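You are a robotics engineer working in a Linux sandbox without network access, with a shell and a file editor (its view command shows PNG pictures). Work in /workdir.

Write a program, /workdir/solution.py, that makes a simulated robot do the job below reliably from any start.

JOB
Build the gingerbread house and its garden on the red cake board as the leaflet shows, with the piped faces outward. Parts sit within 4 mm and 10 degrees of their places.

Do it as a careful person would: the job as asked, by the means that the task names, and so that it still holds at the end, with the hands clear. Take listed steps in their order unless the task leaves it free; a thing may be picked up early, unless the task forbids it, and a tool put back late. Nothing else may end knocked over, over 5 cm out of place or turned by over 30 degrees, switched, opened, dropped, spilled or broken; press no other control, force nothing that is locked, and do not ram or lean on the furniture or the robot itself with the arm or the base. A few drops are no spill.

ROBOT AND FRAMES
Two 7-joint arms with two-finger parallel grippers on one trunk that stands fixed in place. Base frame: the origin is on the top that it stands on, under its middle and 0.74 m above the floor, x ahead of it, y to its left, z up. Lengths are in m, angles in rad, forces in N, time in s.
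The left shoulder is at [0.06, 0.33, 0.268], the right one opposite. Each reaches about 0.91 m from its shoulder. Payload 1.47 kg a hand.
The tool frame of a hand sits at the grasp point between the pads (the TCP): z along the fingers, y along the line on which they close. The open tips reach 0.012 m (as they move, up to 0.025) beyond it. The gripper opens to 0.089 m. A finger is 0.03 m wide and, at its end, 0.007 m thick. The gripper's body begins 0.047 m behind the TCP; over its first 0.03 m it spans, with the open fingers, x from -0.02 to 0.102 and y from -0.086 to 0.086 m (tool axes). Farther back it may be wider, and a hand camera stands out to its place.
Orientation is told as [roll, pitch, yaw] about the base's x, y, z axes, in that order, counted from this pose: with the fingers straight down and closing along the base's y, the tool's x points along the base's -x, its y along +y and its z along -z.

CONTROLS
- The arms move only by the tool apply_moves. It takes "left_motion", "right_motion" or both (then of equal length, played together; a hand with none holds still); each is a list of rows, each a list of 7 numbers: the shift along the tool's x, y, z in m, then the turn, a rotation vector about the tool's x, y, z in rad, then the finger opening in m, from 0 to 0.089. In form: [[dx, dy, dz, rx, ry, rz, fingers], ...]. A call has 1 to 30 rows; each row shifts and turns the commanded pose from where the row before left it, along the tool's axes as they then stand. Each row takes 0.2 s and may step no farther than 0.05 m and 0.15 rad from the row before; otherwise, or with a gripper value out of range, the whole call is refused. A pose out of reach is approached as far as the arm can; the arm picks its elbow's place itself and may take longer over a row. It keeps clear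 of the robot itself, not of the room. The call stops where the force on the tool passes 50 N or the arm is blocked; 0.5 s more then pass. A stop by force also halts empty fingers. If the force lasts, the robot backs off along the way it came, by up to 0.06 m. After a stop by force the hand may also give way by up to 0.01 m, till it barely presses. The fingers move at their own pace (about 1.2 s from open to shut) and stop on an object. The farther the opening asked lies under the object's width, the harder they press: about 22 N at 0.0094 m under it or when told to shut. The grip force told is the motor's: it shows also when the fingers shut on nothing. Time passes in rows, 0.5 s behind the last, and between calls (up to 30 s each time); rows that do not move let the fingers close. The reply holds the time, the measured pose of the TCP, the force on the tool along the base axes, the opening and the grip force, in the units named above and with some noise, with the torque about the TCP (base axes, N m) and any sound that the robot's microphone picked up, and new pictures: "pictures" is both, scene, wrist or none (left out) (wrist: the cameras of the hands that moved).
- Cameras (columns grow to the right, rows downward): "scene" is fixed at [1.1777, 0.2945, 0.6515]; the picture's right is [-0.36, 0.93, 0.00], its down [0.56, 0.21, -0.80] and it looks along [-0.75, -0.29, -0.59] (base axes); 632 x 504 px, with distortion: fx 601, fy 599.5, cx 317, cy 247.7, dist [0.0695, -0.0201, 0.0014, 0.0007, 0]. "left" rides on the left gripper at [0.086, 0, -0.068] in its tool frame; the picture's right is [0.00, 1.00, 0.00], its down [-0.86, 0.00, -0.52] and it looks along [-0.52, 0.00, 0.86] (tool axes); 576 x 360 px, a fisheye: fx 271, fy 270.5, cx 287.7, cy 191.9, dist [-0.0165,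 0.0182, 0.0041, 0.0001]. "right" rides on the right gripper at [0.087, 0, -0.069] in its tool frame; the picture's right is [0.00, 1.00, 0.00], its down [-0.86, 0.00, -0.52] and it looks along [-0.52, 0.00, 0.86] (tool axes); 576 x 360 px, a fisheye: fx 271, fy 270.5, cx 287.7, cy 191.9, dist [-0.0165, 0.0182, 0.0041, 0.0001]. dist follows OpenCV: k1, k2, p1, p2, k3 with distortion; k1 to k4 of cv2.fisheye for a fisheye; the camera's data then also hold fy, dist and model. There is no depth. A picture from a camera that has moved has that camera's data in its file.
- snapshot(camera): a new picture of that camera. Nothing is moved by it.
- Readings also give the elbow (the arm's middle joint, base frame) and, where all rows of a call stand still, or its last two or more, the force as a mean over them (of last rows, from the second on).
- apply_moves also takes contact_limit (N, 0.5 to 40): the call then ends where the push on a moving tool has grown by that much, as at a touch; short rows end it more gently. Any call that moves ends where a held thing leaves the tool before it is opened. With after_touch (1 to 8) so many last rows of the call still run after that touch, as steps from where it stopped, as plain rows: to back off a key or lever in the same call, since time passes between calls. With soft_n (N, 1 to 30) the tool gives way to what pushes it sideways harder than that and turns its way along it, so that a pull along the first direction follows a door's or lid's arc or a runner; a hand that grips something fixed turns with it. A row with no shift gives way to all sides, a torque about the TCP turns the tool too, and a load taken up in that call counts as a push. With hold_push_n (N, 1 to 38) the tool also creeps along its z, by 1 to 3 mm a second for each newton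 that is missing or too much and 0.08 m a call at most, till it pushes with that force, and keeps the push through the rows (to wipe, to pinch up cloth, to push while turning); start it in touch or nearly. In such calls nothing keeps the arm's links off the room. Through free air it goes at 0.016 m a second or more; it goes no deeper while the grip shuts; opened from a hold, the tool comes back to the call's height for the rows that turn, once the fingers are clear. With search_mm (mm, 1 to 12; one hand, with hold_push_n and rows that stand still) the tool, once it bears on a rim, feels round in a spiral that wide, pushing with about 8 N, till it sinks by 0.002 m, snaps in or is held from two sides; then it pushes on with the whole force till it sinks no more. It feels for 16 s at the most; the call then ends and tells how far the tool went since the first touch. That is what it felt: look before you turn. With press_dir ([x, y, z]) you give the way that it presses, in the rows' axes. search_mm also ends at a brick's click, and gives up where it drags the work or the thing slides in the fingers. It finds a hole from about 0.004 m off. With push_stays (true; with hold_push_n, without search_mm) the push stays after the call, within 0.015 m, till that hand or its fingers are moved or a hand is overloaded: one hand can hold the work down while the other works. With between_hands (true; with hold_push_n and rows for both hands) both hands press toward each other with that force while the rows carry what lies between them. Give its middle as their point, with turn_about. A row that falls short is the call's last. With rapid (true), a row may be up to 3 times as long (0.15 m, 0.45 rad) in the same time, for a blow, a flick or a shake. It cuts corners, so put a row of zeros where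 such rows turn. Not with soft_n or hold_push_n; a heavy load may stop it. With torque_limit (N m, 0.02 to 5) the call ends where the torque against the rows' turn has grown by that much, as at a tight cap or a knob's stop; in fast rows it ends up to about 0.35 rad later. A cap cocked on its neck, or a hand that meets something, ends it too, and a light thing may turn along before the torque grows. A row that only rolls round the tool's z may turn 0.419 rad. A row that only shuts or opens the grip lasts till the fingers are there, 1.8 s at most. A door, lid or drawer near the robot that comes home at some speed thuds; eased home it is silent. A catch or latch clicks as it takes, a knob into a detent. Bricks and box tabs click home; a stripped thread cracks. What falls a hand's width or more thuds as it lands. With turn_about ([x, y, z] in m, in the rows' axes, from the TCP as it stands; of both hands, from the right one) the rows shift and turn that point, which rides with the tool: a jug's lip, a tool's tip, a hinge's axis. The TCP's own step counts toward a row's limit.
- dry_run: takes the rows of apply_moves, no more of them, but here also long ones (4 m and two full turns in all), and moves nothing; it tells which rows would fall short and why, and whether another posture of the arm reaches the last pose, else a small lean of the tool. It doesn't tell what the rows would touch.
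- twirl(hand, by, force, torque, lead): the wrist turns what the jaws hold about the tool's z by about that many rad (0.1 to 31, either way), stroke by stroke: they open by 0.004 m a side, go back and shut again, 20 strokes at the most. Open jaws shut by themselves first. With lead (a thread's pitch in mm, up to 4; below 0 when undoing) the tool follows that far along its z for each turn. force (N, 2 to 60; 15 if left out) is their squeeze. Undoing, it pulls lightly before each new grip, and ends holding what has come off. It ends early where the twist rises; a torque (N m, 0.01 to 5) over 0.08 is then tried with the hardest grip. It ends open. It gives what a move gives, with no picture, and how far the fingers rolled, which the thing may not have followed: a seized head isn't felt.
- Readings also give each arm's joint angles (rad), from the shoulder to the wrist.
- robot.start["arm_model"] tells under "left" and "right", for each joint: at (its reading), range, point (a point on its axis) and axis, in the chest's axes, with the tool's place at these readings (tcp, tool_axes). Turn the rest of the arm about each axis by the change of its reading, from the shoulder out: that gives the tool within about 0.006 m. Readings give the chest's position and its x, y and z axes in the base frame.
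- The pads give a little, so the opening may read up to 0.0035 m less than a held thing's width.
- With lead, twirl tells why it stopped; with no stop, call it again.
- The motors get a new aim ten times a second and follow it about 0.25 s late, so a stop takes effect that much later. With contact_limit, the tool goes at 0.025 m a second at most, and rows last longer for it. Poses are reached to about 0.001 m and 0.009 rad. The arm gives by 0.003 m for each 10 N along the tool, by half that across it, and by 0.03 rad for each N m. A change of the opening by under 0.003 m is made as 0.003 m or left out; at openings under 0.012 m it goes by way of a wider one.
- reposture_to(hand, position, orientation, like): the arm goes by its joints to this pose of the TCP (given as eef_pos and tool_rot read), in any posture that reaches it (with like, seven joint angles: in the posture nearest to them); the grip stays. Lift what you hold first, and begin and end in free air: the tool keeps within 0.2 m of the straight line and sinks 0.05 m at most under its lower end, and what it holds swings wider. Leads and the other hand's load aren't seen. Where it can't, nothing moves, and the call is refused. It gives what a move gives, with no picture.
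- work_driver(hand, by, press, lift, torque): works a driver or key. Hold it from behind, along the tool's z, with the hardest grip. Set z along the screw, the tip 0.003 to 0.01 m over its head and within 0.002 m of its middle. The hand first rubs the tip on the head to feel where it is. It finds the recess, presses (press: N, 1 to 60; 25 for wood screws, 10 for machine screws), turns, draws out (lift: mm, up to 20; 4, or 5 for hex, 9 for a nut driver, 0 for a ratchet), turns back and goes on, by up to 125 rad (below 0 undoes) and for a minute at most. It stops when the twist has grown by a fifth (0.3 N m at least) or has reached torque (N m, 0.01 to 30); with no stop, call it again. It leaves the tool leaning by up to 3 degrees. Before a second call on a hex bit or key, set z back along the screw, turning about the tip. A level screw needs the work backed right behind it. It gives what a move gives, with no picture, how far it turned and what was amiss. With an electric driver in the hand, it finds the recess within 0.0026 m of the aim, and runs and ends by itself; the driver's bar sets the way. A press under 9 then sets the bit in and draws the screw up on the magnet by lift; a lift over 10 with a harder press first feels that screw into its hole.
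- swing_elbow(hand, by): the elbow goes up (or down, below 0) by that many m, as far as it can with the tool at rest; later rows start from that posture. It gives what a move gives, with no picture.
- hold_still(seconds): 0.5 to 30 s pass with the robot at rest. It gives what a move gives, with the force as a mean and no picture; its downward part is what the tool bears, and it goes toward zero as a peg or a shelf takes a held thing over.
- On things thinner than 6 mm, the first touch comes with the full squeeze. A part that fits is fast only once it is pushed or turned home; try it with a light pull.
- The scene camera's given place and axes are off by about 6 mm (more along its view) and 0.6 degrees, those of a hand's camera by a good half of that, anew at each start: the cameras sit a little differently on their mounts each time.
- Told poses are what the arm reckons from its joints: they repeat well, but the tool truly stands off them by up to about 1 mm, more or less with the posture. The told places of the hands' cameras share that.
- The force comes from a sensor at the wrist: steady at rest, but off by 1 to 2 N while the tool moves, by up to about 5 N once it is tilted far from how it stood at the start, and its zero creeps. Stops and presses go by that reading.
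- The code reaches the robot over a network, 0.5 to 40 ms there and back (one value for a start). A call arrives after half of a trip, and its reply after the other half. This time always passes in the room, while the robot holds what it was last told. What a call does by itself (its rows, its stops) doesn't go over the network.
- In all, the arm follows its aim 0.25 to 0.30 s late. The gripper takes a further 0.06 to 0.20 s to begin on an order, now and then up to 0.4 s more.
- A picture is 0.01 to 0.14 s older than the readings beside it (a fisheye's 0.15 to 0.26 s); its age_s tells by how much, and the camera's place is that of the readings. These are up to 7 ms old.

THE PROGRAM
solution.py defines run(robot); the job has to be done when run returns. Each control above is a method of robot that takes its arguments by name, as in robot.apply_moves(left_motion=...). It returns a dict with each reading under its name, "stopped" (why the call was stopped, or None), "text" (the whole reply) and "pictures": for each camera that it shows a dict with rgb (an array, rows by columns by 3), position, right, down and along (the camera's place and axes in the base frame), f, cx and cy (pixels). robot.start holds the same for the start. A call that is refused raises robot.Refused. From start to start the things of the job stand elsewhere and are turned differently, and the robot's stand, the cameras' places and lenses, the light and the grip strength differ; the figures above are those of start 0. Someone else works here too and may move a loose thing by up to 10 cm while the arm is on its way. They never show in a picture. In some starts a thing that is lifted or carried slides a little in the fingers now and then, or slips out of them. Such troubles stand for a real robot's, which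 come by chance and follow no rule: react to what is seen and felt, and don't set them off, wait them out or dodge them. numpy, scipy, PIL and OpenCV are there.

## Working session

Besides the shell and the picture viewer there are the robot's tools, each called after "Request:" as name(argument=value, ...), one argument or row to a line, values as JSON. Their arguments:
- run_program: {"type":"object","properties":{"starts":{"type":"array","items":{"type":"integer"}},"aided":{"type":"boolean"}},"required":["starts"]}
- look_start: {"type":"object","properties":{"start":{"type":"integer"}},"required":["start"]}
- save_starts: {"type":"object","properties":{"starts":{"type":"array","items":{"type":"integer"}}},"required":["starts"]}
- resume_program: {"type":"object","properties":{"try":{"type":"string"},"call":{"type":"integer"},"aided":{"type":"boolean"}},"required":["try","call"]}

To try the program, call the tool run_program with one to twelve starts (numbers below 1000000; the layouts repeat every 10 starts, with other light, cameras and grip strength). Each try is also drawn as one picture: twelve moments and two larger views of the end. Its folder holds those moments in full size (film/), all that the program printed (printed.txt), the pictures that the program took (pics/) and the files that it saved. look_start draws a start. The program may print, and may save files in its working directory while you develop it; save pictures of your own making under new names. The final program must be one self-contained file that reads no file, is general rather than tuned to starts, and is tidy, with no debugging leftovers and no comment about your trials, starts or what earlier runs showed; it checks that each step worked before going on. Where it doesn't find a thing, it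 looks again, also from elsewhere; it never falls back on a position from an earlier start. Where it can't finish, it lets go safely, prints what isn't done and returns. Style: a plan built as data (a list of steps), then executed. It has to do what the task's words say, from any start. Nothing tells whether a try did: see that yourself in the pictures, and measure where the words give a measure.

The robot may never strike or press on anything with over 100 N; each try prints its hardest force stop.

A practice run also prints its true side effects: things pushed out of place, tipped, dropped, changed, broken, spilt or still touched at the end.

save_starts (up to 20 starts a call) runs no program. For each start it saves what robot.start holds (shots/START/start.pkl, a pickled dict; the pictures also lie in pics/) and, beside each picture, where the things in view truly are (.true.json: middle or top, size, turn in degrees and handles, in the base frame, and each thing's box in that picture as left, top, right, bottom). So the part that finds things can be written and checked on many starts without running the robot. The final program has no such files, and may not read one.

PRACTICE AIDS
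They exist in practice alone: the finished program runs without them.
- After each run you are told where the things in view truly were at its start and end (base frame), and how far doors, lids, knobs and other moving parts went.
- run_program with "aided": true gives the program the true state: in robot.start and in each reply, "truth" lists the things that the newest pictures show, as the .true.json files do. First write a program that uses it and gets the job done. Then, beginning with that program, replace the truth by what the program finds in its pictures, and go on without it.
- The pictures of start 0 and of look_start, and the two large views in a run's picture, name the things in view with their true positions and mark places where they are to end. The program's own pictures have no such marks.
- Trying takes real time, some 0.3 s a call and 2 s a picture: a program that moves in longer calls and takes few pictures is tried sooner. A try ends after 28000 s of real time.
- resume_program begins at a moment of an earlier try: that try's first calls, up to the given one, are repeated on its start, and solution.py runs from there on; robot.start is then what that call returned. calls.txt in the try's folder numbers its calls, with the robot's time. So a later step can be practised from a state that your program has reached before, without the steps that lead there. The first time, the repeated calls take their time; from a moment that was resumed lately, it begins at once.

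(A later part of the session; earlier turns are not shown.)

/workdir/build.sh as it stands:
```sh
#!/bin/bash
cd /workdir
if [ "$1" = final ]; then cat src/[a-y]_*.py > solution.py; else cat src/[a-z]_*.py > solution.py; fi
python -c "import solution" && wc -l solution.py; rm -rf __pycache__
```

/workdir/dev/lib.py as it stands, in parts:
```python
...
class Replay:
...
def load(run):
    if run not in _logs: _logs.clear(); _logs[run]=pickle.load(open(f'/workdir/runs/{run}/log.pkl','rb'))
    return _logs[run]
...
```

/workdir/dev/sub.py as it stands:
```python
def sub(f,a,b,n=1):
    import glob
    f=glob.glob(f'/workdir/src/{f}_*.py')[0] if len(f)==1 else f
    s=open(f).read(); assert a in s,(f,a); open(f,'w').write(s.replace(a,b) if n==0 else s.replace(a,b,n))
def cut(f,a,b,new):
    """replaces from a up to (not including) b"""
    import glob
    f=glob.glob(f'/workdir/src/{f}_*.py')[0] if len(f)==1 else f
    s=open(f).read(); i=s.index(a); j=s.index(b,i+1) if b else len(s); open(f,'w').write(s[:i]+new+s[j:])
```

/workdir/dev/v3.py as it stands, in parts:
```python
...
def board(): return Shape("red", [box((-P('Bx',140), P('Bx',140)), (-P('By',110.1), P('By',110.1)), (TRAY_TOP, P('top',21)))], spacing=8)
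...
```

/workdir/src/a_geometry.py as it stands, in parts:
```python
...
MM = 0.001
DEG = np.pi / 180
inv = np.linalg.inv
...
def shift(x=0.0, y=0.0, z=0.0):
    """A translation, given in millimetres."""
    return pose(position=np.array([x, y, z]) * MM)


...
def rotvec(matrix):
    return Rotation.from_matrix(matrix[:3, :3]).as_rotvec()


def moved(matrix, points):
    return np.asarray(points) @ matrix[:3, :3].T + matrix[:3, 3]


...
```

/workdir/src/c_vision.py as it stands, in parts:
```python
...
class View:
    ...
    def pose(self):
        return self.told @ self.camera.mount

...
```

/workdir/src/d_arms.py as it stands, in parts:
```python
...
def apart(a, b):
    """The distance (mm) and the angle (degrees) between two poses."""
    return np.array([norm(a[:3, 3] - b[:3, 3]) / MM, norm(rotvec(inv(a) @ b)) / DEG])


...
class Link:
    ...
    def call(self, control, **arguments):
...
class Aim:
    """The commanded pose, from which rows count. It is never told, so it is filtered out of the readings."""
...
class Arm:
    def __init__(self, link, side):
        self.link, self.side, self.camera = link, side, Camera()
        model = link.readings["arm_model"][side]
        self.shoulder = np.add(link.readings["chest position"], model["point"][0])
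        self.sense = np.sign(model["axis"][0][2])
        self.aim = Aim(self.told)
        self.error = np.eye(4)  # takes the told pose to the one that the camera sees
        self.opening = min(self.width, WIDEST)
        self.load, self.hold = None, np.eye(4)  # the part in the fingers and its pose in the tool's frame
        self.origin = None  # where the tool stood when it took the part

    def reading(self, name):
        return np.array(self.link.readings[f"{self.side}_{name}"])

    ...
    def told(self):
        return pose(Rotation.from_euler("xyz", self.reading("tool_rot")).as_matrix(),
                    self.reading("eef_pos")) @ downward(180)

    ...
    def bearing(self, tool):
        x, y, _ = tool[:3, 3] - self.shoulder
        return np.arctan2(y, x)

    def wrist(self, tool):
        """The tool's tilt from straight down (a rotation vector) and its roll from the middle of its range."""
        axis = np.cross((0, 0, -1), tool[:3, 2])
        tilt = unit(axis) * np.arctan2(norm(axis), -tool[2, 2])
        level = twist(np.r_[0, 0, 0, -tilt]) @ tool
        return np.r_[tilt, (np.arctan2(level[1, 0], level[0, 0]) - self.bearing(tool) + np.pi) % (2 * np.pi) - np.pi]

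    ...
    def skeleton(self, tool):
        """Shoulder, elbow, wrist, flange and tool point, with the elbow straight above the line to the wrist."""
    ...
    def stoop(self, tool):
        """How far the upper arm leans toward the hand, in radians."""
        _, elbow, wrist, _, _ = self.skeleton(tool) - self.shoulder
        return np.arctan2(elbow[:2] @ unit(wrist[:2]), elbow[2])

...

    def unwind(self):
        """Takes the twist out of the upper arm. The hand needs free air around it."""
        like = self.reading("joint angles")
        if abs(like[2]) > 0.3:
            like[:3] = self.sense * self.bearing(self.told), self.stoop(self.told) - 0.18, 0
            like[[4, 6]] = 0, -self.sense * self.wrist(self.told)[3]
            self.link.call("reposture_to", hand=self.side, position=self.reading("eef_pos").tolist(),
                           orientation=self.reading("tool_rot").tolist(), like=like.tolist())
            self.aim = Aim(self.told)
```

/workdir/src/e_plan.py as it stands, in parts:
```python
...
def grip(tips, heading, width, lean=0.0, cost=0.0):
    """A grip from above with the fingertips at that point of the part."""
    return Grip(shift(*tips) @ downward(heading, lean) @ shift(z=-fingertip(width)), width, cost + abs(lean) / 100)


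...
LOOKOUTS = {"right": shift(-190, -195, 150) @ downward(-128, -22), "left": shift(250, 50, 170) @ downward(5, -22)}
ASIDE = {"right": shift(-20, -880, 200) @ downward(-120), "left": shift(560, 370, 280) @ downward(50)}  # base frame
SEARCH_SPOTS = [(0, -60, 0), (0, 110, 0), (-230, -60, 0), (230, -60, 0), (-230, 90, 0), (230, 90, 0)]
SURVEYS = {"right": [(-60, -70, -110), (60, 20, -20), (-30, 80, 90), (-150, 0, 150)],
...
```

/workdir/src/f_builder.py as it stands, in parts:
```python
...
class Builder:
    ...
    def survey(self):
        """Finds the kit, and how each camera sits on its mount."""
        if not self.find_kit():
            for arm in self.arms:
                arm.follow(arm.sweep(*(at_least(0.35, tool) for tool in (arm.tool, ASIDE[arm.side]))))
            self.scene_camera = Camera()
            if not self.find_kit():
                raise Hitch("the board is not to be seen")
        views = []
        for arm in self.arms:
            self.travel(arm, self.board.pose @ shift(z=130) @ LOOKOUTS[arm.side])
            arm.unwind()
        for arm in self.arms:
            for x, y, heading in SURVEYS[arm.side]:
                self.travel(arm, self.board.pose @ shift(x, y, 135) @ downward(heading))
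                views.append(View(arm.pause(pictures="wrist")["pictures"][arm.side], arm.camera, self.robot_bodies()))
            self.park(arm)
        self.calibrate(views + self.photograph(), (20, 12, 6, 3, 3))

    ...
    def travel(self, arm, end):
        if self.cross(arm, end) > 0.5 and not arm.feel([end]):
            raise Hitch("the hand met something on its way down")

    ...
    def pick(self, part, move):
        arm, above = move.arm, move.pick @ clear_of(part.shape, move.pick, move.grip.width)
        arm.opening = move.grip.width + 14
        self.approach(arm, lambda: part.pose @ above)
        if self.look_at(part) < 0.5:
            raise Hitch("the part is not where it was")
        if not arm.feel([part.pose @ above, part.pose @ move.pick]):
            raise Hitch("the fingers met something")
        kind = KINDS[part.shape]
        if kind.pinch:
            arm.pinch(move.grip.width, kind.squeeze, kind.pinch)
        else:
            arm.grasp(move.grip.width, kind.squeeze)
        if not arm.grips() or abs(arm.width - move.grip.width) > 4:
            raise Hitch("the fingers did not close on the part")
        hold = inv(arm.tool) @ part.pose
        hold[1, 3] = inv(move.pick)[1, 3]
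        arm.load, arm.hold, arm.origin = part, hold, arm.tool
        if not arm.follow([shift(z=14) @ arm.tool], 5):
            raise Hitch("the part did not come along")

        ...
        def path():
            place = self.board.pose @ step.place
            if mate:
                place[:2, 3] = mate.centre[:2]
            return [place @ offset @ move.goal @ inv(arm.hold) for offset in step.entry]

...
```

```bash
cd /workdir/dev && cat > tw.py <<'E'
from lib import *
X=[];H=[]
for d in sorted(glob.glob('/workdir/runs/028_*')):
    run=os.path.basename(d); s,log=load(run); b=Builder(Replay(s,None)); arm=b.arms[0]
    tray=[e for e in log if 'state' in e[1]][-1][1]['state']['tray']; L=tray@LOOKOUTS['left']
    dep=None; seq=[]
    for n,(c,a,r) in enumerate(log):
        if c=='dry_run' or isinstance(r,str): continue
        b.link.readings.update(r)
        cur=np.array([-arm.reading('joint angles')[0],arm.bearing(pose(position=arm.skeleton(arm.told)[2])),arm.wrist(arm.told)[3],arm.bearing(arm.told)])
        if apart(arm.told,L)[0]<12:
            if seq:
                S=np.array(seq); H.append((run,n,dep[0],cur[0],S[:,0].max()))
                k=[i for i,x in enumerate(seq) if x[4]]
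                if k: X.append(np.r_[S[k[0],:4]-dep,S[k[0],5:],cur[0]-dep[0],S[k[0]:,0].max()-dep[0]])
            dep=cur; seq=[]
        elif dep is not None: seq.append(np.r_[cur,r['left_grip_force']>1,moved(inv(tray),arm.told[:3,3])[:2]/MM])
X=np.array(X); X=X[np.lexsort((X[:,5].round(-1),X[:,4].round(-1)))]
k=X[:,4]>0
for cols in([1,2],[3,2]):
    c=np.linalg.lstsq(X[k][:,cols],X[k,0],rcond=None)[0]; print(c,(X[k][:,cols]@c-X[k,0]).std())
import itertools
for key,g in itertools.groupby(X,key=lambda x:(round(x[4],-1),round(x[5],-1),round(x[2]))):
    g=np.array(list(g)); print(key,len(g),'dθ',g[:,0].mean().round(2),'dbw,droll,db',g[:,1:4].mean(0),'back',g[:,6].min().round(2),g[:,6].max().round(2))
E
python tw.py | sed 's/np.float64//g'
```

```text
[ 1.07 -0.14] 0.04239928628581043
[ 1.56 -0.09] 0.11136105046113459
((-340.0), (20.0), 0) 8 dθ -0.85 dbw,droll,db [-1.33 -0.44 -1.22] back -0.03 0.03
((-310.0), (-90.0), 1) 2 dθ -1.04 dbw,droll,db [-1.24  1.   -1.09] back -0.04 -0.01
((-310.0), (-30.0), 1) 1 dθ -0.92 dbw,droll,db [-1.28  1.02 -1.12] back -0.1 -0.1
((-310.0), (-20.0), 1) 4 dθ -0.91 dbw,droll,db [-1.26  1.01 -1.11] back -0.12 -0.04
((-300.0), (-90.0), 1) 6 dθ -1.01 dbw,droll,db [-1.2   0.97 -1.06] back -0.23 -0.07
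((-300.0), (-20.0), 1) 3 dθ -0.91 dbw,droll,db [-1.26  1.01 -1.12] back -0.13 -0.04
((-290.0), (-90.0), 1) 3 dθ -0.99 dbw,droll,db [-1.21  0.97 -1.06] back -0.18 -0.15
((-240.0), (40.0), 1) 7 dθ -0.67 dbw,droll,db [-1.17  0.94 -1.03] back -0.3 -0.24
((-240.0), (100.0), 1) 1 dθ -0.62 dbw,droll,db [-1.26  1.   -1.09] back -0.02 -0.02
((-230.0), (40.0), 1) 1 dθ -0.66 dbw,droll,db [-1.18  0.94 -1.03] back -0.26 -0.26
((200.0), (-90.0), -1) 7 dθ -0.14 dbw,droll,db [-0.36 -1.45 -0.21] back -0.01 0.02
((200.0), (-30.0), -3) 2 dθ 0.12 dbw,droll,db [-0.29 -3.08 -0.15] back 0.15 0.16
((200.0), (-20.0), -3) 4 dθ 0.13 dbw,droll,db [-0.29 -3.08 -0.15] back 0.14 0.19
((210.0), (-30.0), -3) 1 dθ 0.11 dbw,droll,db [-0.31 -3.07 -0.15] back 0.16 0.16
((210.0), (-20.0), -3) 1 dθ 0.12 dbw,droll,db [-0.29 -3.08 -0.15] back 0.15 0.15
((220.0), (-160.0), -2) 1 dθ 0.13 dbw,droll,db [-0.22 -1.98 -0.24] back -0.02 -0.02
((230.0), (40.0), -3) 4 dθ 0.25 dbw,droll,db [-0.18 -3.2  -0.03] back 0.17 0.22
((230.0), (100.0), 0) 4 dθ -0.07 dbw,droll,db [-0.09 -0.14  0.06] back -0.24 -0.18
((230.0), (110.0), 0) 2 dθ -0.07 dbw,droll,db [-0.1  -0.14  0.04] back -0.24 -0.2
((240.0), (40.0), -3) 4 dθ 0.23 dbw,droll,db [-0.18 -3.2  -0.03] back 0.15 0.2
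((240.0), (100.0), 0) 1 dθ -0.08 dbw,droll,db [-0.12 -0.13  0.04] back -0.24 -0.24
((240.0), (110.0), 0) 1 dθ -0.08 dbw,droll,db [-0.1  -0.13  0.05] back -0.23 -0.23
((250.0), (-160.0), -1) 2 dθ -0.26 dbw,droll,db [-0.37 -0.69 -0.18] back -0.09 -0.07
((250.0), (-150.0), -1) 5 dθ -0.37 dbw,droll,db [-0.37 -0.68 -0.19] back -0.32 -0.1
((290.0), (-90.0), 0) 2 dθ -0.35 dbw,droll,db [-0.33  0.01 -0.09] back -0.12 -0.11
((290.0), (-90.0), -3) 2 dθ 0.01 dbw,droll,db [-0.32 -3.14 -0.09] back 0.02 0.02
((290.0), (-90.0), 0) 2 dθ -0.34 dbw,droll,db [-0.32 -0.01 -0.1 ] back -0.14 -0.08
((290.0), (-90.0), -3) 1 dθ -0.08 dbw,droll,db [-0.33 -3.14 -0.09] back -0.03 -0.03
((300.0), (-20.0), 0) 1 dθ -0.16 dbw,droll,db [-0.16 -0.07 -0.02] back -0.06 -0.06
((310.0), (-20.0), 0) 7 dθ -0.15 dbw,droll,db [-0.16 -0.08 -0.01] back -0.1 -0.06
```

```bash
cd /workdir/dev && cat > ed.py <<'E'
from sub import *
cut('d','    def unwind(self)',None,'''    def unwind(self, *ahead):
        """Takes the twist out of the upper arm, but for what keeps the shoulder within its bound here and on
        the way to the poses ahead; it follows the wrist, and a little its roll. The hand needs free air around it."""
        like, tools = self.reading("joint angles"), (self.told, *ahead)
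        bearings = np.array([self.bearing(pose(position=self.skeleton(tool)[2])) for tool in tools])
        rolls = np.array([self.wrist(tool)[3] for tool in tools])
        skew = min(0, self.bound - (bearings - 0.14 * (rolls - rolls[0])).max())
        if skew or abs(like[2]) > 0.3:
            like[[0, 2, 4, 6]] = self.sense * np.array([bearings[0] + skew, -1.5 * skew, 0, -rolls[0]])
            like[1] = self.stoop(self.told) - 0.18
            self.link.call("reposture_to", hand=self.side, position=self.reading("eef_pos").tolist(),
                           orientation=self.reading("tool_rot").tolist(), like=like.tolist())
            self.aim = Aim(self.told)


''')
sub('d','''        self.aim = Aim(self.told)
        self.error''','''        self.bound = np.inf  # the bearing beyond which the shoulder is not to turn
        self.aim = Aim(self.told)
        self.error''')
sub('f','''        views = []
        for arm in self.arms:
            self.travel(arm, self.board.pose @ shift(z=130)''','''        self.arms[0].bound = rotvec(self.tray.pose)[2] + SHOULDER_BOUND * DEG
        views = []
        for arm in self.arms:
            self.travel(arm, self.board.pose @ shift(z=130)''')
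sub('e','''SEARCH_SPOTS =''','''SHOULDER_BOUND = -65  # turned farther (board frame), the left shoulder's housing would brush the leaflet
SEARCH_SPOTS =''')
sub('f','''        arm.opening = move.grip.width + 14
        self.approach''','''        if apart(arm.tool, self.tray.pose @ LOOKOUTS[arm.side])[0] < 10:
            arm.unwind(part.pose @ move.pick)
        arm.opening = move.grip.width + 14
        self.approach''')
E
python ed.py && cd .. && ./build.sh && cd dev && timeout 500 python fake.py 0 | tail -5
```

```text
1526 solution.py
tributeError: 'Fake' object has no attribute 'reposture_to'

real 0 cpu 1
```

```bash
cd /workdir/dev && cat fake.py
```

```text
# kinematic stand-in robot: checks the logic and the planner without pictures
import sys; sys.path.insert(0,'/workdir'); import os; os.chdir('/tmp')
import pickle,json,numpy as np, solution as S
from scipy.spatial.transform import Rotation
from lib import truth_board
k=int(sys.argv[1]) if len(sys.argv)>1 else 0
B=truth_board(json.load(open(f'/workdir/shots/{k}/pics/000_scene.true.json'))['things'])
if len(sys.argv)>2: dx,dy,da=map(float,sys.argv[2:5]); B=S.shift(dx,dy)@B@S.turn('z',da)
class Fake:
    replay=True
    class Refused(Exception): pass
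    def __init__(s):
        s.start=pickle.load(open(f'/workdir/shots/{k}/start.pkl','rb')); s.r=dict(s.start)
    def apply_moves(s,**a):
        for h in('left','right'):
            if h+'_motion' not in a: continue
            M=S.pose(Rotation.from_euler('xyz',s.r[h+'_tool_rot']).as_matrix(),s.r[h+'_eef_pos'])@S.downward(180)
            assert 0<len(a[h+'_motion'])<=30
            for row in a[h+'_motion']:
                assert np.linalg.norm(row[:3])<=.05 and np.linalg.norm(row[3:6])<=.15; M=M@S.twist(row[:6])
            s.r[h+'_eef_pos']=M[:3,3]; s.r[h+'_tool_rot']=Rotation.from_matrix((M@S.inv(S.downward(180)))[:3,:3]).as_euler('xyz')
            arm=[x for x in S._S['b'].arms if x.side==h][0]
            s.r[h+'_width']=max(row[6],W.get(h,0)/1000); s.r[h+'_grip_force']=5; s.r[h+'_joint angles']=[0]*6+[-arm.sense*arm.wrist(M)[3]]
        s.r['time_s']+=.5+.2*len(a.get('left_motion',a.get('right_motion')))
        return dict(s.r)
    def dry_run(s,**a): return {'text':'every row is in reach'}
W={}
def calibrate(self,views,r):
    M=B@S.inv(self.board.pose)
    for b in self.scene: b.pose=M@b.pose
S.Builder.look=S.Builder.look_at=S.Builder.look_in_hand=lambda *a,**k:1.0; S.Builder.calibrate=calibrate; S.Builder.inspect=lambda *a:None
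S.Arm.grips=lambda s:True; S.Builder.find_kit=lambda s:(calibrate(s,0,0),True)[1]
ch=S.Builder.choose
def choose(self,*a):
    m=ch(self,*a)
    if m: W[m.arm.side]=m.grip.width
    return m
S.Builder.choose=choose
S.run(Fake())
```

```bash
cd /workdir/dev && sed -i "s/^    def dry_run(s,\*\*a)/    def reposture_to(s,**a): return dict(s.r)\n&/" fake.py && timeout 500 python fake.py 0 | tail -5
```

```text
The house and its garden are built.
real 21 cpu 22
```

Request:
run_program(
  starts=[70,74,79,80,82,84,85,88],
  aided=true,
)

```text
start 70: the program ran to its end; ended at 875 s after 501 calls; force stops 0; side effects: none; picture: runs/031_start70/film.png
truly, at the start (base frame, m): red cake board middle [0.458, 0.094, 0.02], turned 45.0 degrees; gingerbread gable middle [0.217, 0.004, 0.058], turned 45.0 degrees; gingerbread gable middle [0.552, 0.334, 0.058], turned 45.0 degrees; gingerbread roof panel middle [0.262, -0.042, 0.043], turned 45.0 degrees; gingerbread roof panel middle [0.597, 0.288, 0.043], turned 45.0 degrees; gingerbread side panel middle [0.329, -0.067, 0.036], turned 45.0 degrees; gingerbread side panel middle [0.621, 0.22, 0.036], turned 45.0 degrees; chocolate door middle [0.187, -0.116, 0.033], turned 45.0 degrees; forked tree biscuit middle [0.258, -0.137, 0.043], turned 45.0 degrees; pointed tree biscuit middle [0.311, -0.177, 0.052], turned 45.0 degrees; gingerbread fence middle [0.378, -0.11, 0.026], turned 45.0 degrees; forked tree biscuit middle [0.693, 0.29, 0.043], turned 45.0 degrees; pointed tree biscuit middle [0.731, 0.237, 0.052], turned 45.0 degrees; gingerbread fence middle [0.663, 0.17, 0.026], turned 45.0 degrees; wafer roll middle [0.573, -0.023, 0.019], turned -45.0 degrees; yellow fruit drop middle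 [0.431, -0.149, 0.021], turned 45.0 degrees
truly, at the end (base frame, m): red cake board middle [0.458, 0.094, 0.02], turned 45.0 degrees; gingerbread gable middle [0.458, 0.094, 0.07], turned 45.0 degrees; gingerbread gable middle [0.398, 0.154, 0.07], turned -135.0 degrees; gingerbread roof panel middle [0.406, 0.101, 0.098], turned -45.0 degrees; gingerbread roof panel middle [0.453, 0.145, 0.098], turned 135.0 degrees; gingerbread side panel middle [0.395, 0.092, 0.048], turned -46.0 degrees; gingerbread side panel middle [0.461, 0.157, 0.048], turned 134.0 degrees; chocolate door middle [0.464, 0.088, 0.045], turned 45.0 degrees; forked tree biscuit middle [0.357, 0.054, 0.055], turned 45.0 degrees; pointed tree biscuit middle [0.357, 0.054, 0.064], turned -46.0 degrees; gingerbread fence middle [0.454, -0.029, 0.038], turned 45.0 degrees; forked tree biscuit middle [0.499, 0.195, 0.055], turned 44.0 degrees; pointed tree biscuit middle [0.499, 0.195, 0.064], turned -46.0 degrees; gingerbread fence middle [0.582, 0.097, 0.038], turned 45.0 degrees; wafer roll middle [0.428, 0.124, 0.126], turned -136.0 degrees; yellow fruit drop middle [0.472, 0.041, 0.033], turned 45.0 degrees
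The house and its garden are built.
real 1498 cpu 106

start 74: the program ran to its end; ended at 959 s after 534 calls; force stops 0; side effects: none; picture: runs/031_start74/film.png
truly, at the start (base frame, m): red cake board middle [0.462, 0.085, 0.02], turned 45.0 degrees; gingerbread gable middle [0.222, -0.007, 0.058], turned 45.0 degrees; gingerbread gable middle [0.553, 0.326, 0.058], turned 45.0 degrees; gingerbread roof panel middle [0.268, -0.053, 0.043], turned 45.0 degrees; gingerbread roof panel middle [0.599, 0.28, 0.043], turned 45.0 degrees; gingerbread side panel middle [0.335, -0.077, 0.036], turned 45.0 degrees; gingerbread side panel middle [0.624, 0.213, 0.036], turned 45.0 degrees; chocolate door middle [0.193, -0.127, 0.033], turned 45.0 degrees; forked tree biscuit middle [0.264, -0.148, 0.043], turned 45.0 degrees; pointed tree biscuit middle [0.317, -0.187, 0.052], turned 45.0 degrees; gingerbread fence middle [0.384, -0.12, 0.026], turned 45.0 degrees; forked tree biscuit middle [0.695, 0.284, 0.043], turned 45.0 degrees; pointed tree biscuit middle [0.734, 0.231, 0.052], turned 45.0 degrees; gingerbread fence middle [0.667, 0.164, 0.026], turned 45.0 degrees; wafer roll middle [0.579, -0.031, 0.019], turned -45.0 degrees; yellow fruit drop middle [0.437, -0.159, 0.021], turned 45.0 degrees
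truly, at the end (base frame, m): red cake board middle [0.462, 0.085, 0.02], turned 45.0 degrees; gingerbread gable middle [0.462, 0.085, 0.07], turned 45.0 degrees; gingerbread gable middle [0.402, 0.145, 0.07], turned -135.0 degrees; gingerbread roof panel middle [0.409, 0.092, 0.099], turned -45.0 degrees; gingerbread roof panel middle [0.455, 0.138, 0.099], turned 135.0 degrees; gingerbread side panel middle [0.399, 0.082, 0.048], turned -45.0 degrees; gingerbread side panel middle [0.464, 0.148, 0.048], turned 135.0 degrees; chocolate door middle [0.468, 0.079, 0.045], turned 45.0 degrees; forked tree biscuit middle [0.361, 0.045, 0.055], turned 45.0 degrees; pointed tree biscuit middle [0.361, 0.045, 0.064], turned -45.0 degrees; gingerbread fence middle [0.459, -0.038, 0.038], turned 45.0 degrees; forked tree biscuit middle [0.502, 0.186, 0.055], turned 45.0 degrees; pointed tree biscuit middle [0.502, 0.186, 0.064], turned 135.0 degrees; gingerbread fence middle [0.585, 0.089, 0.038], turned 46.0 degrees; wafer roll middle [0.431, 0.115, 0.126], turned 45.0 degrees; yellow fruit drop middle [0.477, 0.032, 0.033], turned 45.0 degrees
The house and its garden are built.
real 1506 cpu 107

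start 79: the program ran to its end; ended at 914 s after 538 calls; force stops 0; side effects: none; picture: runs/031_start79/film.png
truly, at the start (base frame, m): red cake board middle [0.426, 0.045, 0.02], turned 45.0 degrees; gingerbread gable middle [0.185, -0.045, 0.058], turned 45.0 degrees; gingerbread gable middle [0.52, 0.285, 0.058], turned 45.0 degrees; gingerbread roof panel middle [0.23, -0.091, 0.043], turned 45.0 degrees; gingerbread roof panel middle [0.565, 0.238, 0.043], turned 45.0 degrees; gingerbread side panel middle [0.297, -0.117, 0.036], turned 45.0 degrees; gingerbread side panel middle [0.589, 0.171, 0.036], turned 45.0 degrees; chocolate door middle [0.156, -0.165, 0.033], turned 45.0 degrees; forked tree biscuit middle [0.226, -0.187, 0.043], turned 45.0 degrees; pointed tree biscuit middle [0.279, -0.226, 0.052], turned 45.0 degrees; gingerbread fence middle [0.346, -0.16, 0.026], turned 45.0 degrees; forked tree biscuit middle [0.661, 0.241, 0.043], turned 45.0 degrees; pointed tree biscuit middle [0.699, 0.188, 0.052], turned 45.0 degrees; gingerbread fence middle [0.631, 0.121, 0.026], turned 45.0 degrees; wafer roll middle [0.542, -0.073, 0.019], turned -45.0 degrees; yellow fruit drop middle [0.399, -0.199, 0.021], turned 45.0 degrees
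truly, at the end (base frame, m): red cake board middle [0.426, 0.045, 0.02], turned 45.0 degrees; gingerbread gable middle [0.426, 0.045, 0.07], turned 45.0 degrees; gingerbread gable middle [0.366, 0.105, 0.07], turned -135.0 degrees; gingerbread roof panel middle [0.374, 0.052, 0.099], turned -45.0 degrees; gingerbread roof panel middle [0.419, 0.098, 0.099], turned 135.0 degrees; gingerbread side panel middle [0.364, 0.041, 0.048], turned -45.0 degrees; gingerbread side panel middle [0.429, 0.108, 0.048], turned 135.0 degrees; chocolate door middle [0.431, 0.039, 0.045], turned 45.0 degrees; forked tree biscuit middle [0.325, 0.006, 0.055], turned 45.0 degrees; pointed tree biscuit middle [0.325, 0.006, 0.064], turned -45.0 degrees; gingerbread fence middle [0.422, -0.079, 0.038], turned 44.0 degrees; forked tree biscuit middle [0.467, 0.145, 0.055], turned 45.0 degrees; pointed tree biscuit middle [0.467, 0.145, 0.064], turned -45.0 degrees; gingerbread fence middle [0.55, 0.047, 0.038], turned 45.0 degrees; wafer roll middle [0.396, 0.075, 0.126], turned 45.0 degrees; yellow fruit drop middle [0.441, -0.008, 0.033], turned 45.0 degrees
The house and its garden are built.
real 1538 cpu 105

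start 80: the program ran to its end; ended at 897 s after 516 calls; force stops 0; side effects: none; picture: runs/031_start80/film.png
truly, at the start (base frame, m): red cake board middle [0.458, 0.094, 0.02], turned 45.0 degrees; gingerbread gable middle [0.217, 0.004, 0.058], turned 45.0 degrees; gingerbread gable middle [0.552, 0.334, 0.058], turned 45.0 degrees; gingerbread roof panel middle [0.262, -0.042, 0.043], turned 45.0 degrees; gingerbread roof panel middle [0.597, 0.288, 0.043], turned 45.0 degrees; gingerbread side panel middle [0.329, -0.067, 0.036], turned 45.0 degrees; gingerbread side panel middle [0.621, 0.22, 0.036], turned 45.0 degrees; chocolate door middle [0.187, -0.116, 0.033], turned 45.0 degrees; forked tree biscuit middle [0.258, -0.137, 0.043], turned 45.0 degrees; pointed tree biscuit middle [0.311, -0.177, 0.052], turned 45.0 degrees; gingerbread fence middle [0.378, -0.11, 0.026], turned 45.0 degrees; forked tree biscuit middle [0.693, 0.29, 0.043], turned 45.0 degrees; pointed tree biscuit middle [0.731, 0.237, 0.052], turned 45.0 degrees; gingerbread fence middle [0.663, 0.17, 0.026], turned 45.0 degrees; wafer roll middle [0.573, -0.023, 0.019], turned -45.0 degrees; yellow fruit drop middle [0.431, -0.149, 0.021], turned 45.0 degrees
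truly, at the end (base frame, m): red cake board middle [0.458, 0.094, 0.02], turned 45.0 degrees; gingerbread gable middle [0.458, 0.094, 0.07], turned 44.0 degrees; gingerbread gable middle [0.398, 0.155, 0.07], turned -136.0 degrees; gingerbread roof panel middle [0.406, 0.101, 0.098], turned -46.0 degrees; gingerbread roof panel middle [0.451, 0.147, 0.098], turned 134.0 degrees; gingerbread side panel middle [0.395, 0.092, 0.048], turned -46.0 degrees; gingerbread side panel middle [0.463, 0.156, 0.048], turned 134.0 degrees; chocolate door middle [0.464, 0.089, 0.045], turned 45.0 degrees; forked tree biscuit middle [0.357, 0.054, 0.055], turned 45.0 degrees; pointed tree biscuit middle [0.356, 0.054, 0.064], turned -45.0 degrees; gingerbread fence middle [0.454, -0.029, 0.038], turned 44.0 degrees; forked tree biscuit middle [0.499, 0.194, 0.055], turned 45.0 degrees; pointed tree biscuit middle [0.499, 0.193, 0.064], turned -46.0 degrees; gingerbread fence middle [0.581, 0.097, 0.038], turned 45.0 degrees; wafer roll middle [0.428, 0.124, 0.126], turned 44.0 degrees; yellow fruit drop middle [0.473, 0.041, 0.033], turned 45.0 degrees
The house and its garden are built.
real 1445 cpu 105

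start 82: the program ran to its end; ended at 979 s after 568 calls; force stops 0; side effects: none; picture: runs/031_start82/film.png
truly, at the start (base frame, m): red cake board middle [0.414, 0.028, 0.02], turned 47.0 degrees; gingerbread gable middle [0.177, -0.073, 0.058], turned 47.0 degrees; gingerbread gable middle [0.498, 0.271, 0.058], turned 47.0 degrees; gingerbread roof panel middle [0.225, -0.117, 0.043], turned 47.0 degrees; gingerbread roof panel middle [0.545, 0.227, 0.043], turned 47.0 degrees; gingerbread side panel middle [0.293, -0.139, 0.036], turned 47.0 degrees; gingerbread side panel middle [0.572, 0.161, 0.036], turned 47.0 degrees; chocolate door middle [0.154, -0.194, 0.033], turned 47.0 degrees; forked tree biscuit middle [0.225, -0.213, 0.043], turned 47.0 degrees; pointed tree biscuit middle [0.279, -0.25, 0.052], turned 47.0 degrees; gingerbread fence middle [0.344, -0.18, 0.026], turned 47.0 degrees; forked tree biscuit middle [0.64, 0.234, 0.043], turned 47.0 degrees; pointed tree biscuit middle [0.681, 0.182, 0.052], turned 47.0 degrees; gingerbread fence middle [0.617, 0.113, 0.026], turned 47.0 degrees; wafer roll middle [0.535, -0.085, 0.019], turned -43.0 degrees; yellow fruit drop middle [0.398, -0.217, 0.021], turned 47.0 degrees
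truly, at the end (base frame, m): red cake board middle [0.414, 0.026, 0.02], turned 47.0 degrees; gingerbread gable middle [0.414, 0.026, 0.07], turned 47.0 degrees; gingerbread gable middle [0.352, 0.085, 0.07], turned -133.0 degrees; gingerbread roof panel middle [0.361, 0.031, 0.099], turned -43.0 degrees; gingerbread roof panel middle [0.405, 0.079, 0.099], turned 137.0 degrees; gingerbread side panel middle [0.352, 0.021, 0.048], turned -43.0 degrees; gingerbread side panel middle [0.415, 0.089, 0.048], turned 137.0 degrees; chocolate door middle [0.42, 0.021, 0.045], turned 47.0 degrees; forked tree biscuit middle [0.315, -0.017, 0.055], turned 47.0 degrees; pointed tree biscuit middle [0.315, -0.018, 0.064], turned -43.0 degrees; gingerbread fence middle [0.415, -0.097, 0.038], turned 47.0 degrees; forked tree biscuit middle [0.451, 0.129, 0.055], turned 47.0 degrees; pointed tree biscuit middle [0.452, 0.129, 0.064], turned 137.0 degrees; gingerbread fence middle [0.538, 0.034, 0.038], turned 48.0 degrees; wafer roll middle [0.384, 0.055, 0.126], turned 47.0 degrees; yellow fruit drop middle [0.431, -0.027, 0.033], turned 47.0 degrees
@ 65 put
back gable: the hand met something on its way down
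@ 494 pick
back right drop: the part is not where it was
The house and its garden are built.
real 1706 cpu 116

start 84: the program ran to its end; ended at 984 s after 544 calls; force stops 0; side effects: none; picture: runs/031_start84/film.png
truly, at the start (base frame, m): red cake board middle [0.462, 0.085, 0.02], turned 45.0 degrees; gingerbread gable middle [0.222, -0.007, 0.058], turned 45.0 degrees; gingerbread gable middle [0.553, 0.326, 0.058], turned 45.0 degrees; gingerbread roof panel middle [0.268, -0.053, 0.043], turned 45.0 degrees; gingerbread roof panel middle [0.599, 0.28, 0.043], turned 45.0 degrees; gingerbread side panel middle [0.335, -0.077, 0.036], turned 45.0 degrees; gingerbread side panel middle [0.624, 0.213, 0.036], turned 45.0 degrees; chocolate door middle [0.193, -0.127, 0.033], turned 45.0 degrees; forked tree biscuit middle [0.264, -0.148, 0.043], turned 45.0 degrees; pointed tree biscuit middle [0.317, -0.187, 0.052], turned 45.0 degrees; gingerbread fence middle [0.384, -0.12, 0.026], turned 45.0 degrees; forked tree biscuit middle [0.695, 0.284, 0.043], turned 45.0 degrees; pointed tree biscuit middle [0.734, 0.231, 0.052], turned 45.0 degrees; gingerbread fence middle [0.667, 0.164, 0.026], turned 45.0 degrees; wafer roll middle [0.579, -0.031, 0.019], turned -45.0 degrees; yellow fruit drop middle [0.437, -0.159, 0.021], turned 45.0 degrees
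truly, at the end (base frame, m): red cake board middle [0.462, 0.085, 0.02], turned 45.0 degrees; gingerbread gable middle [0.463, 0.085, 0.07], turned 45.0 degrees; gingerbread gable middle [0.402, 0.146, 0.07], turned -135.0 degrees; gingerbread roof panel middle [0.409, 0.093, 0.099], turned -45.0 degrees; gingerbread roof panel middle [0.456, 0.138, 0.099], turned 135.0 degrees; gingerbread side panel middle [0.399, 0.083, 0.048], turned -45.0 degrees; gingerbread side panel middle [0.466, 0.148, 0.048], turned 135.0 degrees; chocolate door middle [0.468, 0.079, 0.045], turned 46.0 degrees; forked tree biscuit middle [0.361, 0.045, 0.055], turned 45.0 degrees; pointed tree biscuit middle [0.361, 0.044, 0.064], turned -45.0 degrees; gingerbread fence middle [0.459, -0.038, 0.038], turned 45.0 degrees; forked tree biscuit middle [0.503, 0.186, 0.055], turned 45.0 degrees; pointed tree biscuit middle [0.503, 0.186, 0.064], turned 135.0 degrees; gingerbread fence middle [0.586, 0.089, 0.038], turned 45.0 degrees; wafer roll middle [0.432, 0.115, 0.126], turned 45.0 degrees; yellow fruit drop middle [0.478, 0.033, 0.033], turned 54.0 degrees
@ 438 pick
back left drop: the part is not where it was
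The house and its garden are built.
real 1552 cpu 111

start 85: the program ran to its end; ended at 906 s after 525 calls; force stops 0; side effects: none; picture: runs/031_start85/film.png
truly, at the start (base frame, m): red cake board middle [0.444, 0.07, 0.02], turned 43.0 degrees; gingerbread gable middle [0.201, -0.014, 0.058], turned 43.0 degrees; gingerbread gable middle [0.544, 0.307, 0.058], turned 43.0 degrees; gingerbread roof panel middle [0.245, -0.061, 0.043], turned 43.0 degrees; gingerbread roof panel middle [0.588, 0.26, 0.043], turned 43.0 degrees; gingerbread side panel middle [0.311, -0.088, 0.036], turned 43.0 degrees; gingerbread side panel middle [0.611, 0.192, 0.036], turned 43.0 degrees; chocolate door middle [0.168, -0.133, 0.033], turned 43.0 degrees; forked tree biscuit middle [0.238, -0.157, 0.043], turned 43.0 degrees; pointed tree biscuit middle [0.29, -0.197, 0.052], turned 43.0 degrees; gingerbread fence middle [0.359, -0.132, 0.026], turned 43.0 degrees; forked tree biscuit middle [0.684, 0.26, 0.043], turned 43.0 degrees; pointed tree biscuit middle [0.721, 0.206, 0.052], turned 43.0 degrees; gingerbread fence middle [0.651, 0.141, 0.026], turned 43.0 degrees; wafer roll middle [0.557, -0.05, 0.019], turned -47.0 degrees; yellow fruit drop middle [0.411, -0.173, 0.021], turned 43.0 degrees
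truly, at the end (base frame, m): red cake board middle [0.444, 0.07, 0.02], turned 43.0 degrees; gingerbread gable middle [0.445, 0.07, 0.07], turned 43.0 degrees; gingerbread gable middle [0.386, 0.133, 0.07], turned -137.0 degrees; gingerbread roof panel middle [0.391, 0.08, 0.099], turned -47.0 degrees; gingerbread roof panel middle [0.439, 0.123, 0.099], turned 133.0 degrees; gingerbread side panel middle [0.381, 0.07, 0.048], turned -47.0 degrees; gingerbread side panel middle [0.45, 0.133, 0.048], turned 133.0 degrees; chocolate door middle [0.45, 0.064, 0.045], turned 44.0 degrees; forked tree biscuit middle [0.342, 0.033, 0.055], turned 43.0 degrees; pointed tree biscuit middle [0.342, 0.033, 0.064], turned -47.0 degrees; gingerbread fence middle [0.437, -0.053, 0.038], turned 43.0 degrees; forked tree biscuit middle [0.488, 0.17, 0.055], turned 43.0 degrees; pointed tree biscuit middle [0.488, 0.17, 0.064], turned -47.0 degrees; gingerbread fence middle [0.568, 0.069, 0.038], turned 43.0 degrees; wafer roll middle [0.416, 0.101, 0.126], turned 43.0 degrees; yellow fruit drop middle [0.457, 0.017, 0.033], turned 43.0 degrees
@ 491 pick
front right drop: the part is not where it was
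The house and its garden are built.
real 1576 cpu 113

start 88: the program ran to its end; ended at 931 s after 539 calls; force stops 0; side effects: none; picture: runs/031_start88/film.png
truly, at the start (base frame, m): red cake board middle [0.437, 0.067, 0.02], turned 46.0 degrees; gingerbread gable middle [0.199, -0.031, 0.058], turned 46.0 degrees; gingerbread gable middle [0.523, 0.309, 0.058], turned 46.0 degrees; gingerbread roof panel middle [0.246, -0.076, 0.043], turned 46.0 degrees; gingerbread roof panel middle [0.57, 0.264, 0.043], turned 46.0 degrees; gingerbread side panel middle [0.314, -0.099, 0.036], turned 46.0 degrees; gingerbread side panel middle [0.597, 0.198, 0.036], turned 46.0 degrees; chocolate door middle [0.174, -0.152, 0.033], turned 46.0 degrees; forked tree biscuit middle [0.245, -0.172, 0.043], turned 46.0 degrees; pointed tree biscuit middle [0.299, -0.209, 0.052], turned 46.0 degrees; gingerbread fence middle [0.365, -0.14, 0.026], turned 46.0 degrees; forked tree biscuit middle [0.666, 0.27, 0.043], turned 46.0 degrees; pointed tree biscuit middle [0.706, 0.218, 0.052], turned 46.0 degrees; gingerbread fence middle [0.64, 0.149, 0.026], turned 46.0 degrees; wafer roll middle [0.557, -0.047, 0.019], turned -44.0 degrees; yellow fruit drop middle [0.419, -0.178, 0.021], turned 46.0 degrees
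truly, at the end (base frame, m): red cake board middle [0.437, 0.067, 0.02], turned 46.0 degrees; gingerbread gable middle [0.438, 0.067, 0.07], turned 47.0 degrees; gingerbread gable middle [0.376, 0.125, 0.07], turned -134.0 degrees; gingerbread roof panel middle [0.386, 0.071, 0.099], turned -44.0 degrees; gingerbread roof panel middle [0.43, 0.119, 0.099], turned 136.0 degrees; gingerbread side panel middle [0.375, 0.062, 0.048], turned -43.0 degrees; gingerbread side panel middle [0.439, 0.129, 0.048], turned 137.0 degrees; chocolate door middle [0.444, 0.061, 0.045], turned 46.0 degrees; forked tree biscuit middle [0.338, 0.023, 0.055], turned 46.0 degrees; pointed tree biscuit middle [0.338, 0.023, 0.064], turned -44.0 degrees; gingerbread fence middle [0.437, -0.057, 0.038], turned 47.0 degrees; forked tree biscuit middle [0.475, 0.168, 0.055], turned 46.0 degrees; pointed tree biscuit middle [0.475, 0.168, 0.064], turned 136.0 degrees; gingerbread fence middle [0.561, 0.073, 0.038], turned 46.0 degrees; wafer roll middle [0.407, 0.096, 0.126], turned 46.0 degrees; yellow fruit drop middle [0.454, 0.013, 0.033], turned 47.0 degrees
The house and its garden are built.
real 1495 cpu 109
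```

```bash
cd /workdir; grep -c leant runs/031*/log.txt | tr '\n' ' '; Q=1 ./lr 031_start82 54 80; cd dev; python leaf.py $(ls ../runs | grep ^031) | sed 's/np.float64//g' | cut -c1-110 | head -60; python score.py 031 | tail -12
```

```text
runs/031_start70/log.txt:0 runs/031_start74/log.txt:0 runs/031_start79/log.txt:0 runs/031_start80/log.txt:0 runs/031_start82/log.txt:0 runs/031_start84/log.txt:0 runs/031_start85/log.txt:4 runs/031_start88/log.txt:0 54 move left [0. 0. 90.7 180. 0. 0.] [0. 0. 0. 0. 0. 0.]
55 repos l 0 [248.8 51.4 171.2] q [0.1 0.3 -0.1 1.8 0.3 1.3 0.8] F [-0.1 -0.5 -0.4] w 88.7 0.1 
56 l 4 [236.2 104.7 144.7] q [0.2 0. -0.1 2.3 0. 0.8 1.] F [0. 0.3 0.] w 20.9 0.1 
57 l 1 c3 [235.4 105.9 143.5] q [0.2 0. -0.1 2.3 -0. 0.8 1.] F [-0.1 -0.1 -0.1] w 20.9 0.1 
58 fit [0. -0.4 0.1 0.2 0. -0.1] | white:0.82/308,0.92/517,0.97/706 gable:0.95/164,0.84/82,0.96/107
59 l 10 c3 [235.4 105.3 101.1] q [0.2 0.1 -0.1 2.3 0. 0.7 0.9] F [0.1 0.1 0.2] w 20.9 0.1 
60 l 1 [235.4 105.3 100.9] q [0.2 0.1 -0.1 2.3 0. 0.7 0.9] F [0.1 0.1 0.2] w 5.9 24.7 
61 l 1 [235.4 105.3 100.9] q [0.2 0.1 -0.1 2.3 0. 0.7 0.9] F [0.1 0.1 0.1] w 5.9 25.4 
62 l 3 [235.1 105.8 114.2] q [0.2 0.1 -0.1 2.3 0. 0.8 0.9] F [-0.1 0.1 -0.2] w 5.6 26.3 
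63 l 29 [1. 85.3 198.9] q [0.7 -0.3 0. 2.4 0. 1. -1.6] F [-0.1 -0.1 -0.4] w 5.6 26.4 
65 l 14 c3 [0.6 85.3 132.2] q [0.7 -0.2 0. 2.5 0. 0.8 -1.6] F [-0.6 -0. -0.1] w 5.6 26.4 TOUCH row 14 
65 HITCH in put the hand met something on its way down
66 l 27 [235.1 106.2 191.7] q [0.2 -0. -0. 2.2 -0. 1. 1.] F [-0.3 0. -0.4] w 5.6 27.0 
67 l 13 c3 [233.9 106.3 129.8] q [0.2 0. -0. 2.3 -0. 0.8 1.] F [0.1 -0.1 -0.2] w 5.6 26.8 
68 l 11 c4 [233.4 105.7 114.2] q [0.2 0.1 -0. 2.3 -0. 0.8 1.] F [-0.4 0.1 0.8] w 5.6 26.4 TOUCH row 9 
69 l 3 [234.3 105.6 114.] q [0.2 0.1 -0. 2.3 -0. 0.8 1.] F [-1.4 0.2 4.] w 5.6 26.5 
70 l 7 c4 [233.3 105.7 114.1] q [0.2 0.1 -0. 2.3 -0. 0.8 1.] F [0.1 -0.1 0.7] w 5.6 26.2 TOUCH row 3 
71 l 3 [233.7 105.7 114.] q [0.2 0.1 -0. 2.3 0. 0.8 1.] F [-2. 0.8 7.5] w 5.6 27.0 
72 l 6 c4 [233. 106.7 114.1] q [0.2 0.1 -0. 2.3 0. 0.8 0.9] F [-0.5 -0.2 0.9] w 5.6 26.5 TOUCH row 3 
73 l 3 [233.1 105.5 114.2] q [0.2 0.1 -0. 2.3 -0. 0.8 1.] F [-0.9 1. 10.3] w 5.6 26.9 
74 l 1 [232.9 105.8 114.2] q [0.2 0.1 -0. 2.3 -0. 0.8 1.] F [-0. -0.1 0.1] w 12.1 0.1 
75 l 1 [232.9 105.7 114.3] q [0.2 0.1 -0. 2.3 -0. 0.8 1.] F [-0. -0.1 0.1] w 12.1 0.1 
76 l 8 [233. 107. 151.3] q [0.2 0. -0. 2.3 -0. 0.9 1.] F [-0.1 -0.2 -0.5] w 12.1 0.0 
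77 l 1 [232.7 106.8 151.3] q [0.2 0. -0. 2.3 -0. 0.9 1.] F [-0. -0.1 -0.1] w 20.0 0.0 
78 l 1 [232.7 106.8 151.2] q [0.2 0. -0. 2.3 -0. 0.9 1.] F [-0. -0.1 -0.1] w 20.0 0.1 
79 l 7 [232.2 106.4 191.4] q [0.2 -0. -0. 2.2 -0. 1. 1.] F [0.1 -0.1 0.1] w 20.0 0.1 
80 l 4 [249.5 50.8 170.3] q [0.1 0.3 -0.1 1.8 0.3 1.3 0.8] F [-0.4 -0.6 0.1] w 88.7 0.0 
031_start70 sh [-118.  447.]
   34-40 [-39.7 -28.9 -13.6] q [ 0.22  0.55 -0.4 ]
   40-42 [-29.9 -17.1  -1.7] q [ 0.22  0.55 -0.4 ]
   42-48 [  8.  -56.9  11.7] q [ 0.22  0.55 -0.4 ]
   48-53 [ 0.1 -0.1 -0.1] q [ 0.22  0.55 -0.4 ]
   58-64 [  1.1 -14.9  -5.1] q [ 0.44  0.27 -0.46]
   64-66 [  0.5 -50.5 -14.8] q [ 0.74 -0.26 -0.26]
   66-68 [  9.2 -43.7 -16. ] q [ 0.74 -0.16 -0.26]
   68-74 [ 0.2  0.2 -0. ] q [ 0.09  0.51 -0.21]
   78-84 [ -4.2 -68.  -16.7] q [ 0.09  0.51 -0.21]
   84-86 [ 18.7 -39.1 -14.1] q [ 0.09  0.51 -0.21]
   86-89 [ 1.7 -5.2 -6. ] q [ 0.09  0.51 -0.21]
   89-94 [ 0.1 -0.  -0.1] q [ 0.09  0.51 -0.21]
   105-107 [18.8 13.3 -0.4] q [0.39 0.01 0.02]
   107-110 [0.5 0.9 0.1] q [0.35 0.13 0.06]
   110-116 [0.1 0.3 0. ] q [ 0.14  0.52 -0.27]
   128-130 [ 0.2  1.1 -0.4] q [0.48 0.29 0.1 ]
   130-132 [-7.5  3.4 -3.5] q [0.47 0.38 0.09]
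   132-138 [-0.   0.3  0. ] q [ 0.14  0.52 -0.27]
   143-149 [11.7  5.3 -6.4] q [ 0.22  0.36 -0.16]
   149-151 [ 10.1  20.6 -11.5] q [0.86 0.15 0.06]
   151-153 [ 4.6 10.5 -5.6] q [0.86 0.15 0.06]
   153-160 [  3.3 -27.7 -15.8] q [ 0.23  0.53 -0.39]
   160-164 [  7.9  19.2 -11.5] q [ 0.23  0.53 -0.39]
   164-166 [ 24.3  42.6 -22.3] q [0.95 0.02 0.12]
   166-172 [-2.2  1.2 -1.1] q [ 0.52  0.22 -0.34]
   172-174 [ -1.1 -31.1  -9.4] q [ 0.52  0.22 -0.34]
   174-176 [-0.   0.3  0.1] q [ 0.57  0.28 -0.39]
   183-187 [-1.7 -8.7 -4.7] q [ 0.22  0.53 -0.38]
   187-204 [ -7.5 -68.9 -24.2] q [ 0.22  0.53 -0.38]
   204-206 [ -1.5 -57.1 -16.7] q [ 0.22  0.53 -0.38]
   206-212 [0.2 0.4 0. ] q [ 0.22  0.53 -0.38]
   222-242 [-0.3  0.7  0.3] q [ 0.86 -0.05 -0.11]
   242-247 [  3.8   9.9 -10.2] q [ 0.86 -0.01 -0.11]
   247-251 [ 7.   7.7 -4.6] q [ 0.85  0.02 -0.1 ]
   251-258 [0.1 0.4 0. ] q [ 0.26  0.55 -0.43]
   263-279 [-0.2  0.5  0.2] q [ 0.35  0.76 -0.38]
   283-289 [0.1 0.3 0. ] q [ 0.09  0.51 -0.21]
   298-334 [ 9.8 -0.8 -8.6] q [ 0.76 -0.17 -0.01]
   334-336 [-2.2  5.3 -2.4] q [ 0.75 -0.04 -0.01]
   336-343 [0.  0.3 0.1] q [ 0.21  0.53 -0.37]
   366-368 [-0.2 -1.4 -0.5] q [ 0.54 -0.15 -0.29]
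   368-374 [0.3 0.5 0.1] q [ 0.25  0.54 -0.41]
   378-384 [-1.3 -1.7 -1.4] q [ 0.25  0.53 -0.41]
   384-386 [-2.5 -6.6 -5.8] q [ 0.25  0.53 -0.41]
   386-388 [-0.1  0.2  0.1] q [ 0.25  0.53 -0.41]
   398-404 [11.5 17.   1.5] q [ 0.35  0.74 -0.12]
   404-406 [0.7 1.5 0.3] q [ 0.5   0.52 -0.09]
   408-414 [ -3.5 -16.7  -6.9] q [ 0.19  0.52 -0.35]
   414-418 [-0.1  0.1  0.1] q [ 0.19  0.52 -0.35]
   418-424 [ 25.  -21.4   6.9] q [ 0.19  0.52 -0.35]
   424-426 [-15.5 -10.5  -3.5] q [ 0.19  0.52 -0.35]
   426-428 [-21.4 -18.1   1. ] q [ 0.19  0.52 -0.35]
   428-433 [0.3 0.3 0. ] q [ 0.19  0.52 -0.35]
   433-437 [ -0.8 -16.8  -8.4] q [ 0.19  0.52 -0.35]
   437-444 [ 0.3  1.  -0.1] q [ 0.19  0.52 -0.35]
   444-446 [0.3 0.2 0. ] q [ 0.19  0.52 -0.35]
   458-464 [-21.8 -21.2  -3.2] q [ 0.19  0.52 -0.35]
   464-466 [12.2  5.6 -6.4] q [ 0.19  0.52 -0.35]
   466-468 [ -5.1 -14.7 -11.8] q [ 0.19  0.52 -0.35]
031_start70 15 parts, worst 2.7 mm right roof panel, 1 deg tilt 0 []
031_start74 15 parts, worst 1.0 mm left pointed tree, 1 deg tilt 0 []
031_start79 15 parts, worst 1.8 mm left side panel, 1 deg tilt 0 []
031_start80 15 parts, worst 1.9 mm right side panel, 1 deg tilt 0 []
031_start82 15 parts, worst 1.2 mm right pointed tree, 1 deg tilt 0 []
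031_start84 15 parts, worst 1.6 mm back left drop, 1 deg tilt 0 []
031_start85 15 parts, worst 1.2 mm left roof panel, 1 deg tilt 0 []
031_start88 15 parts, worst 2.7 mm left roof panel, 0 deg tilt 0 []
```

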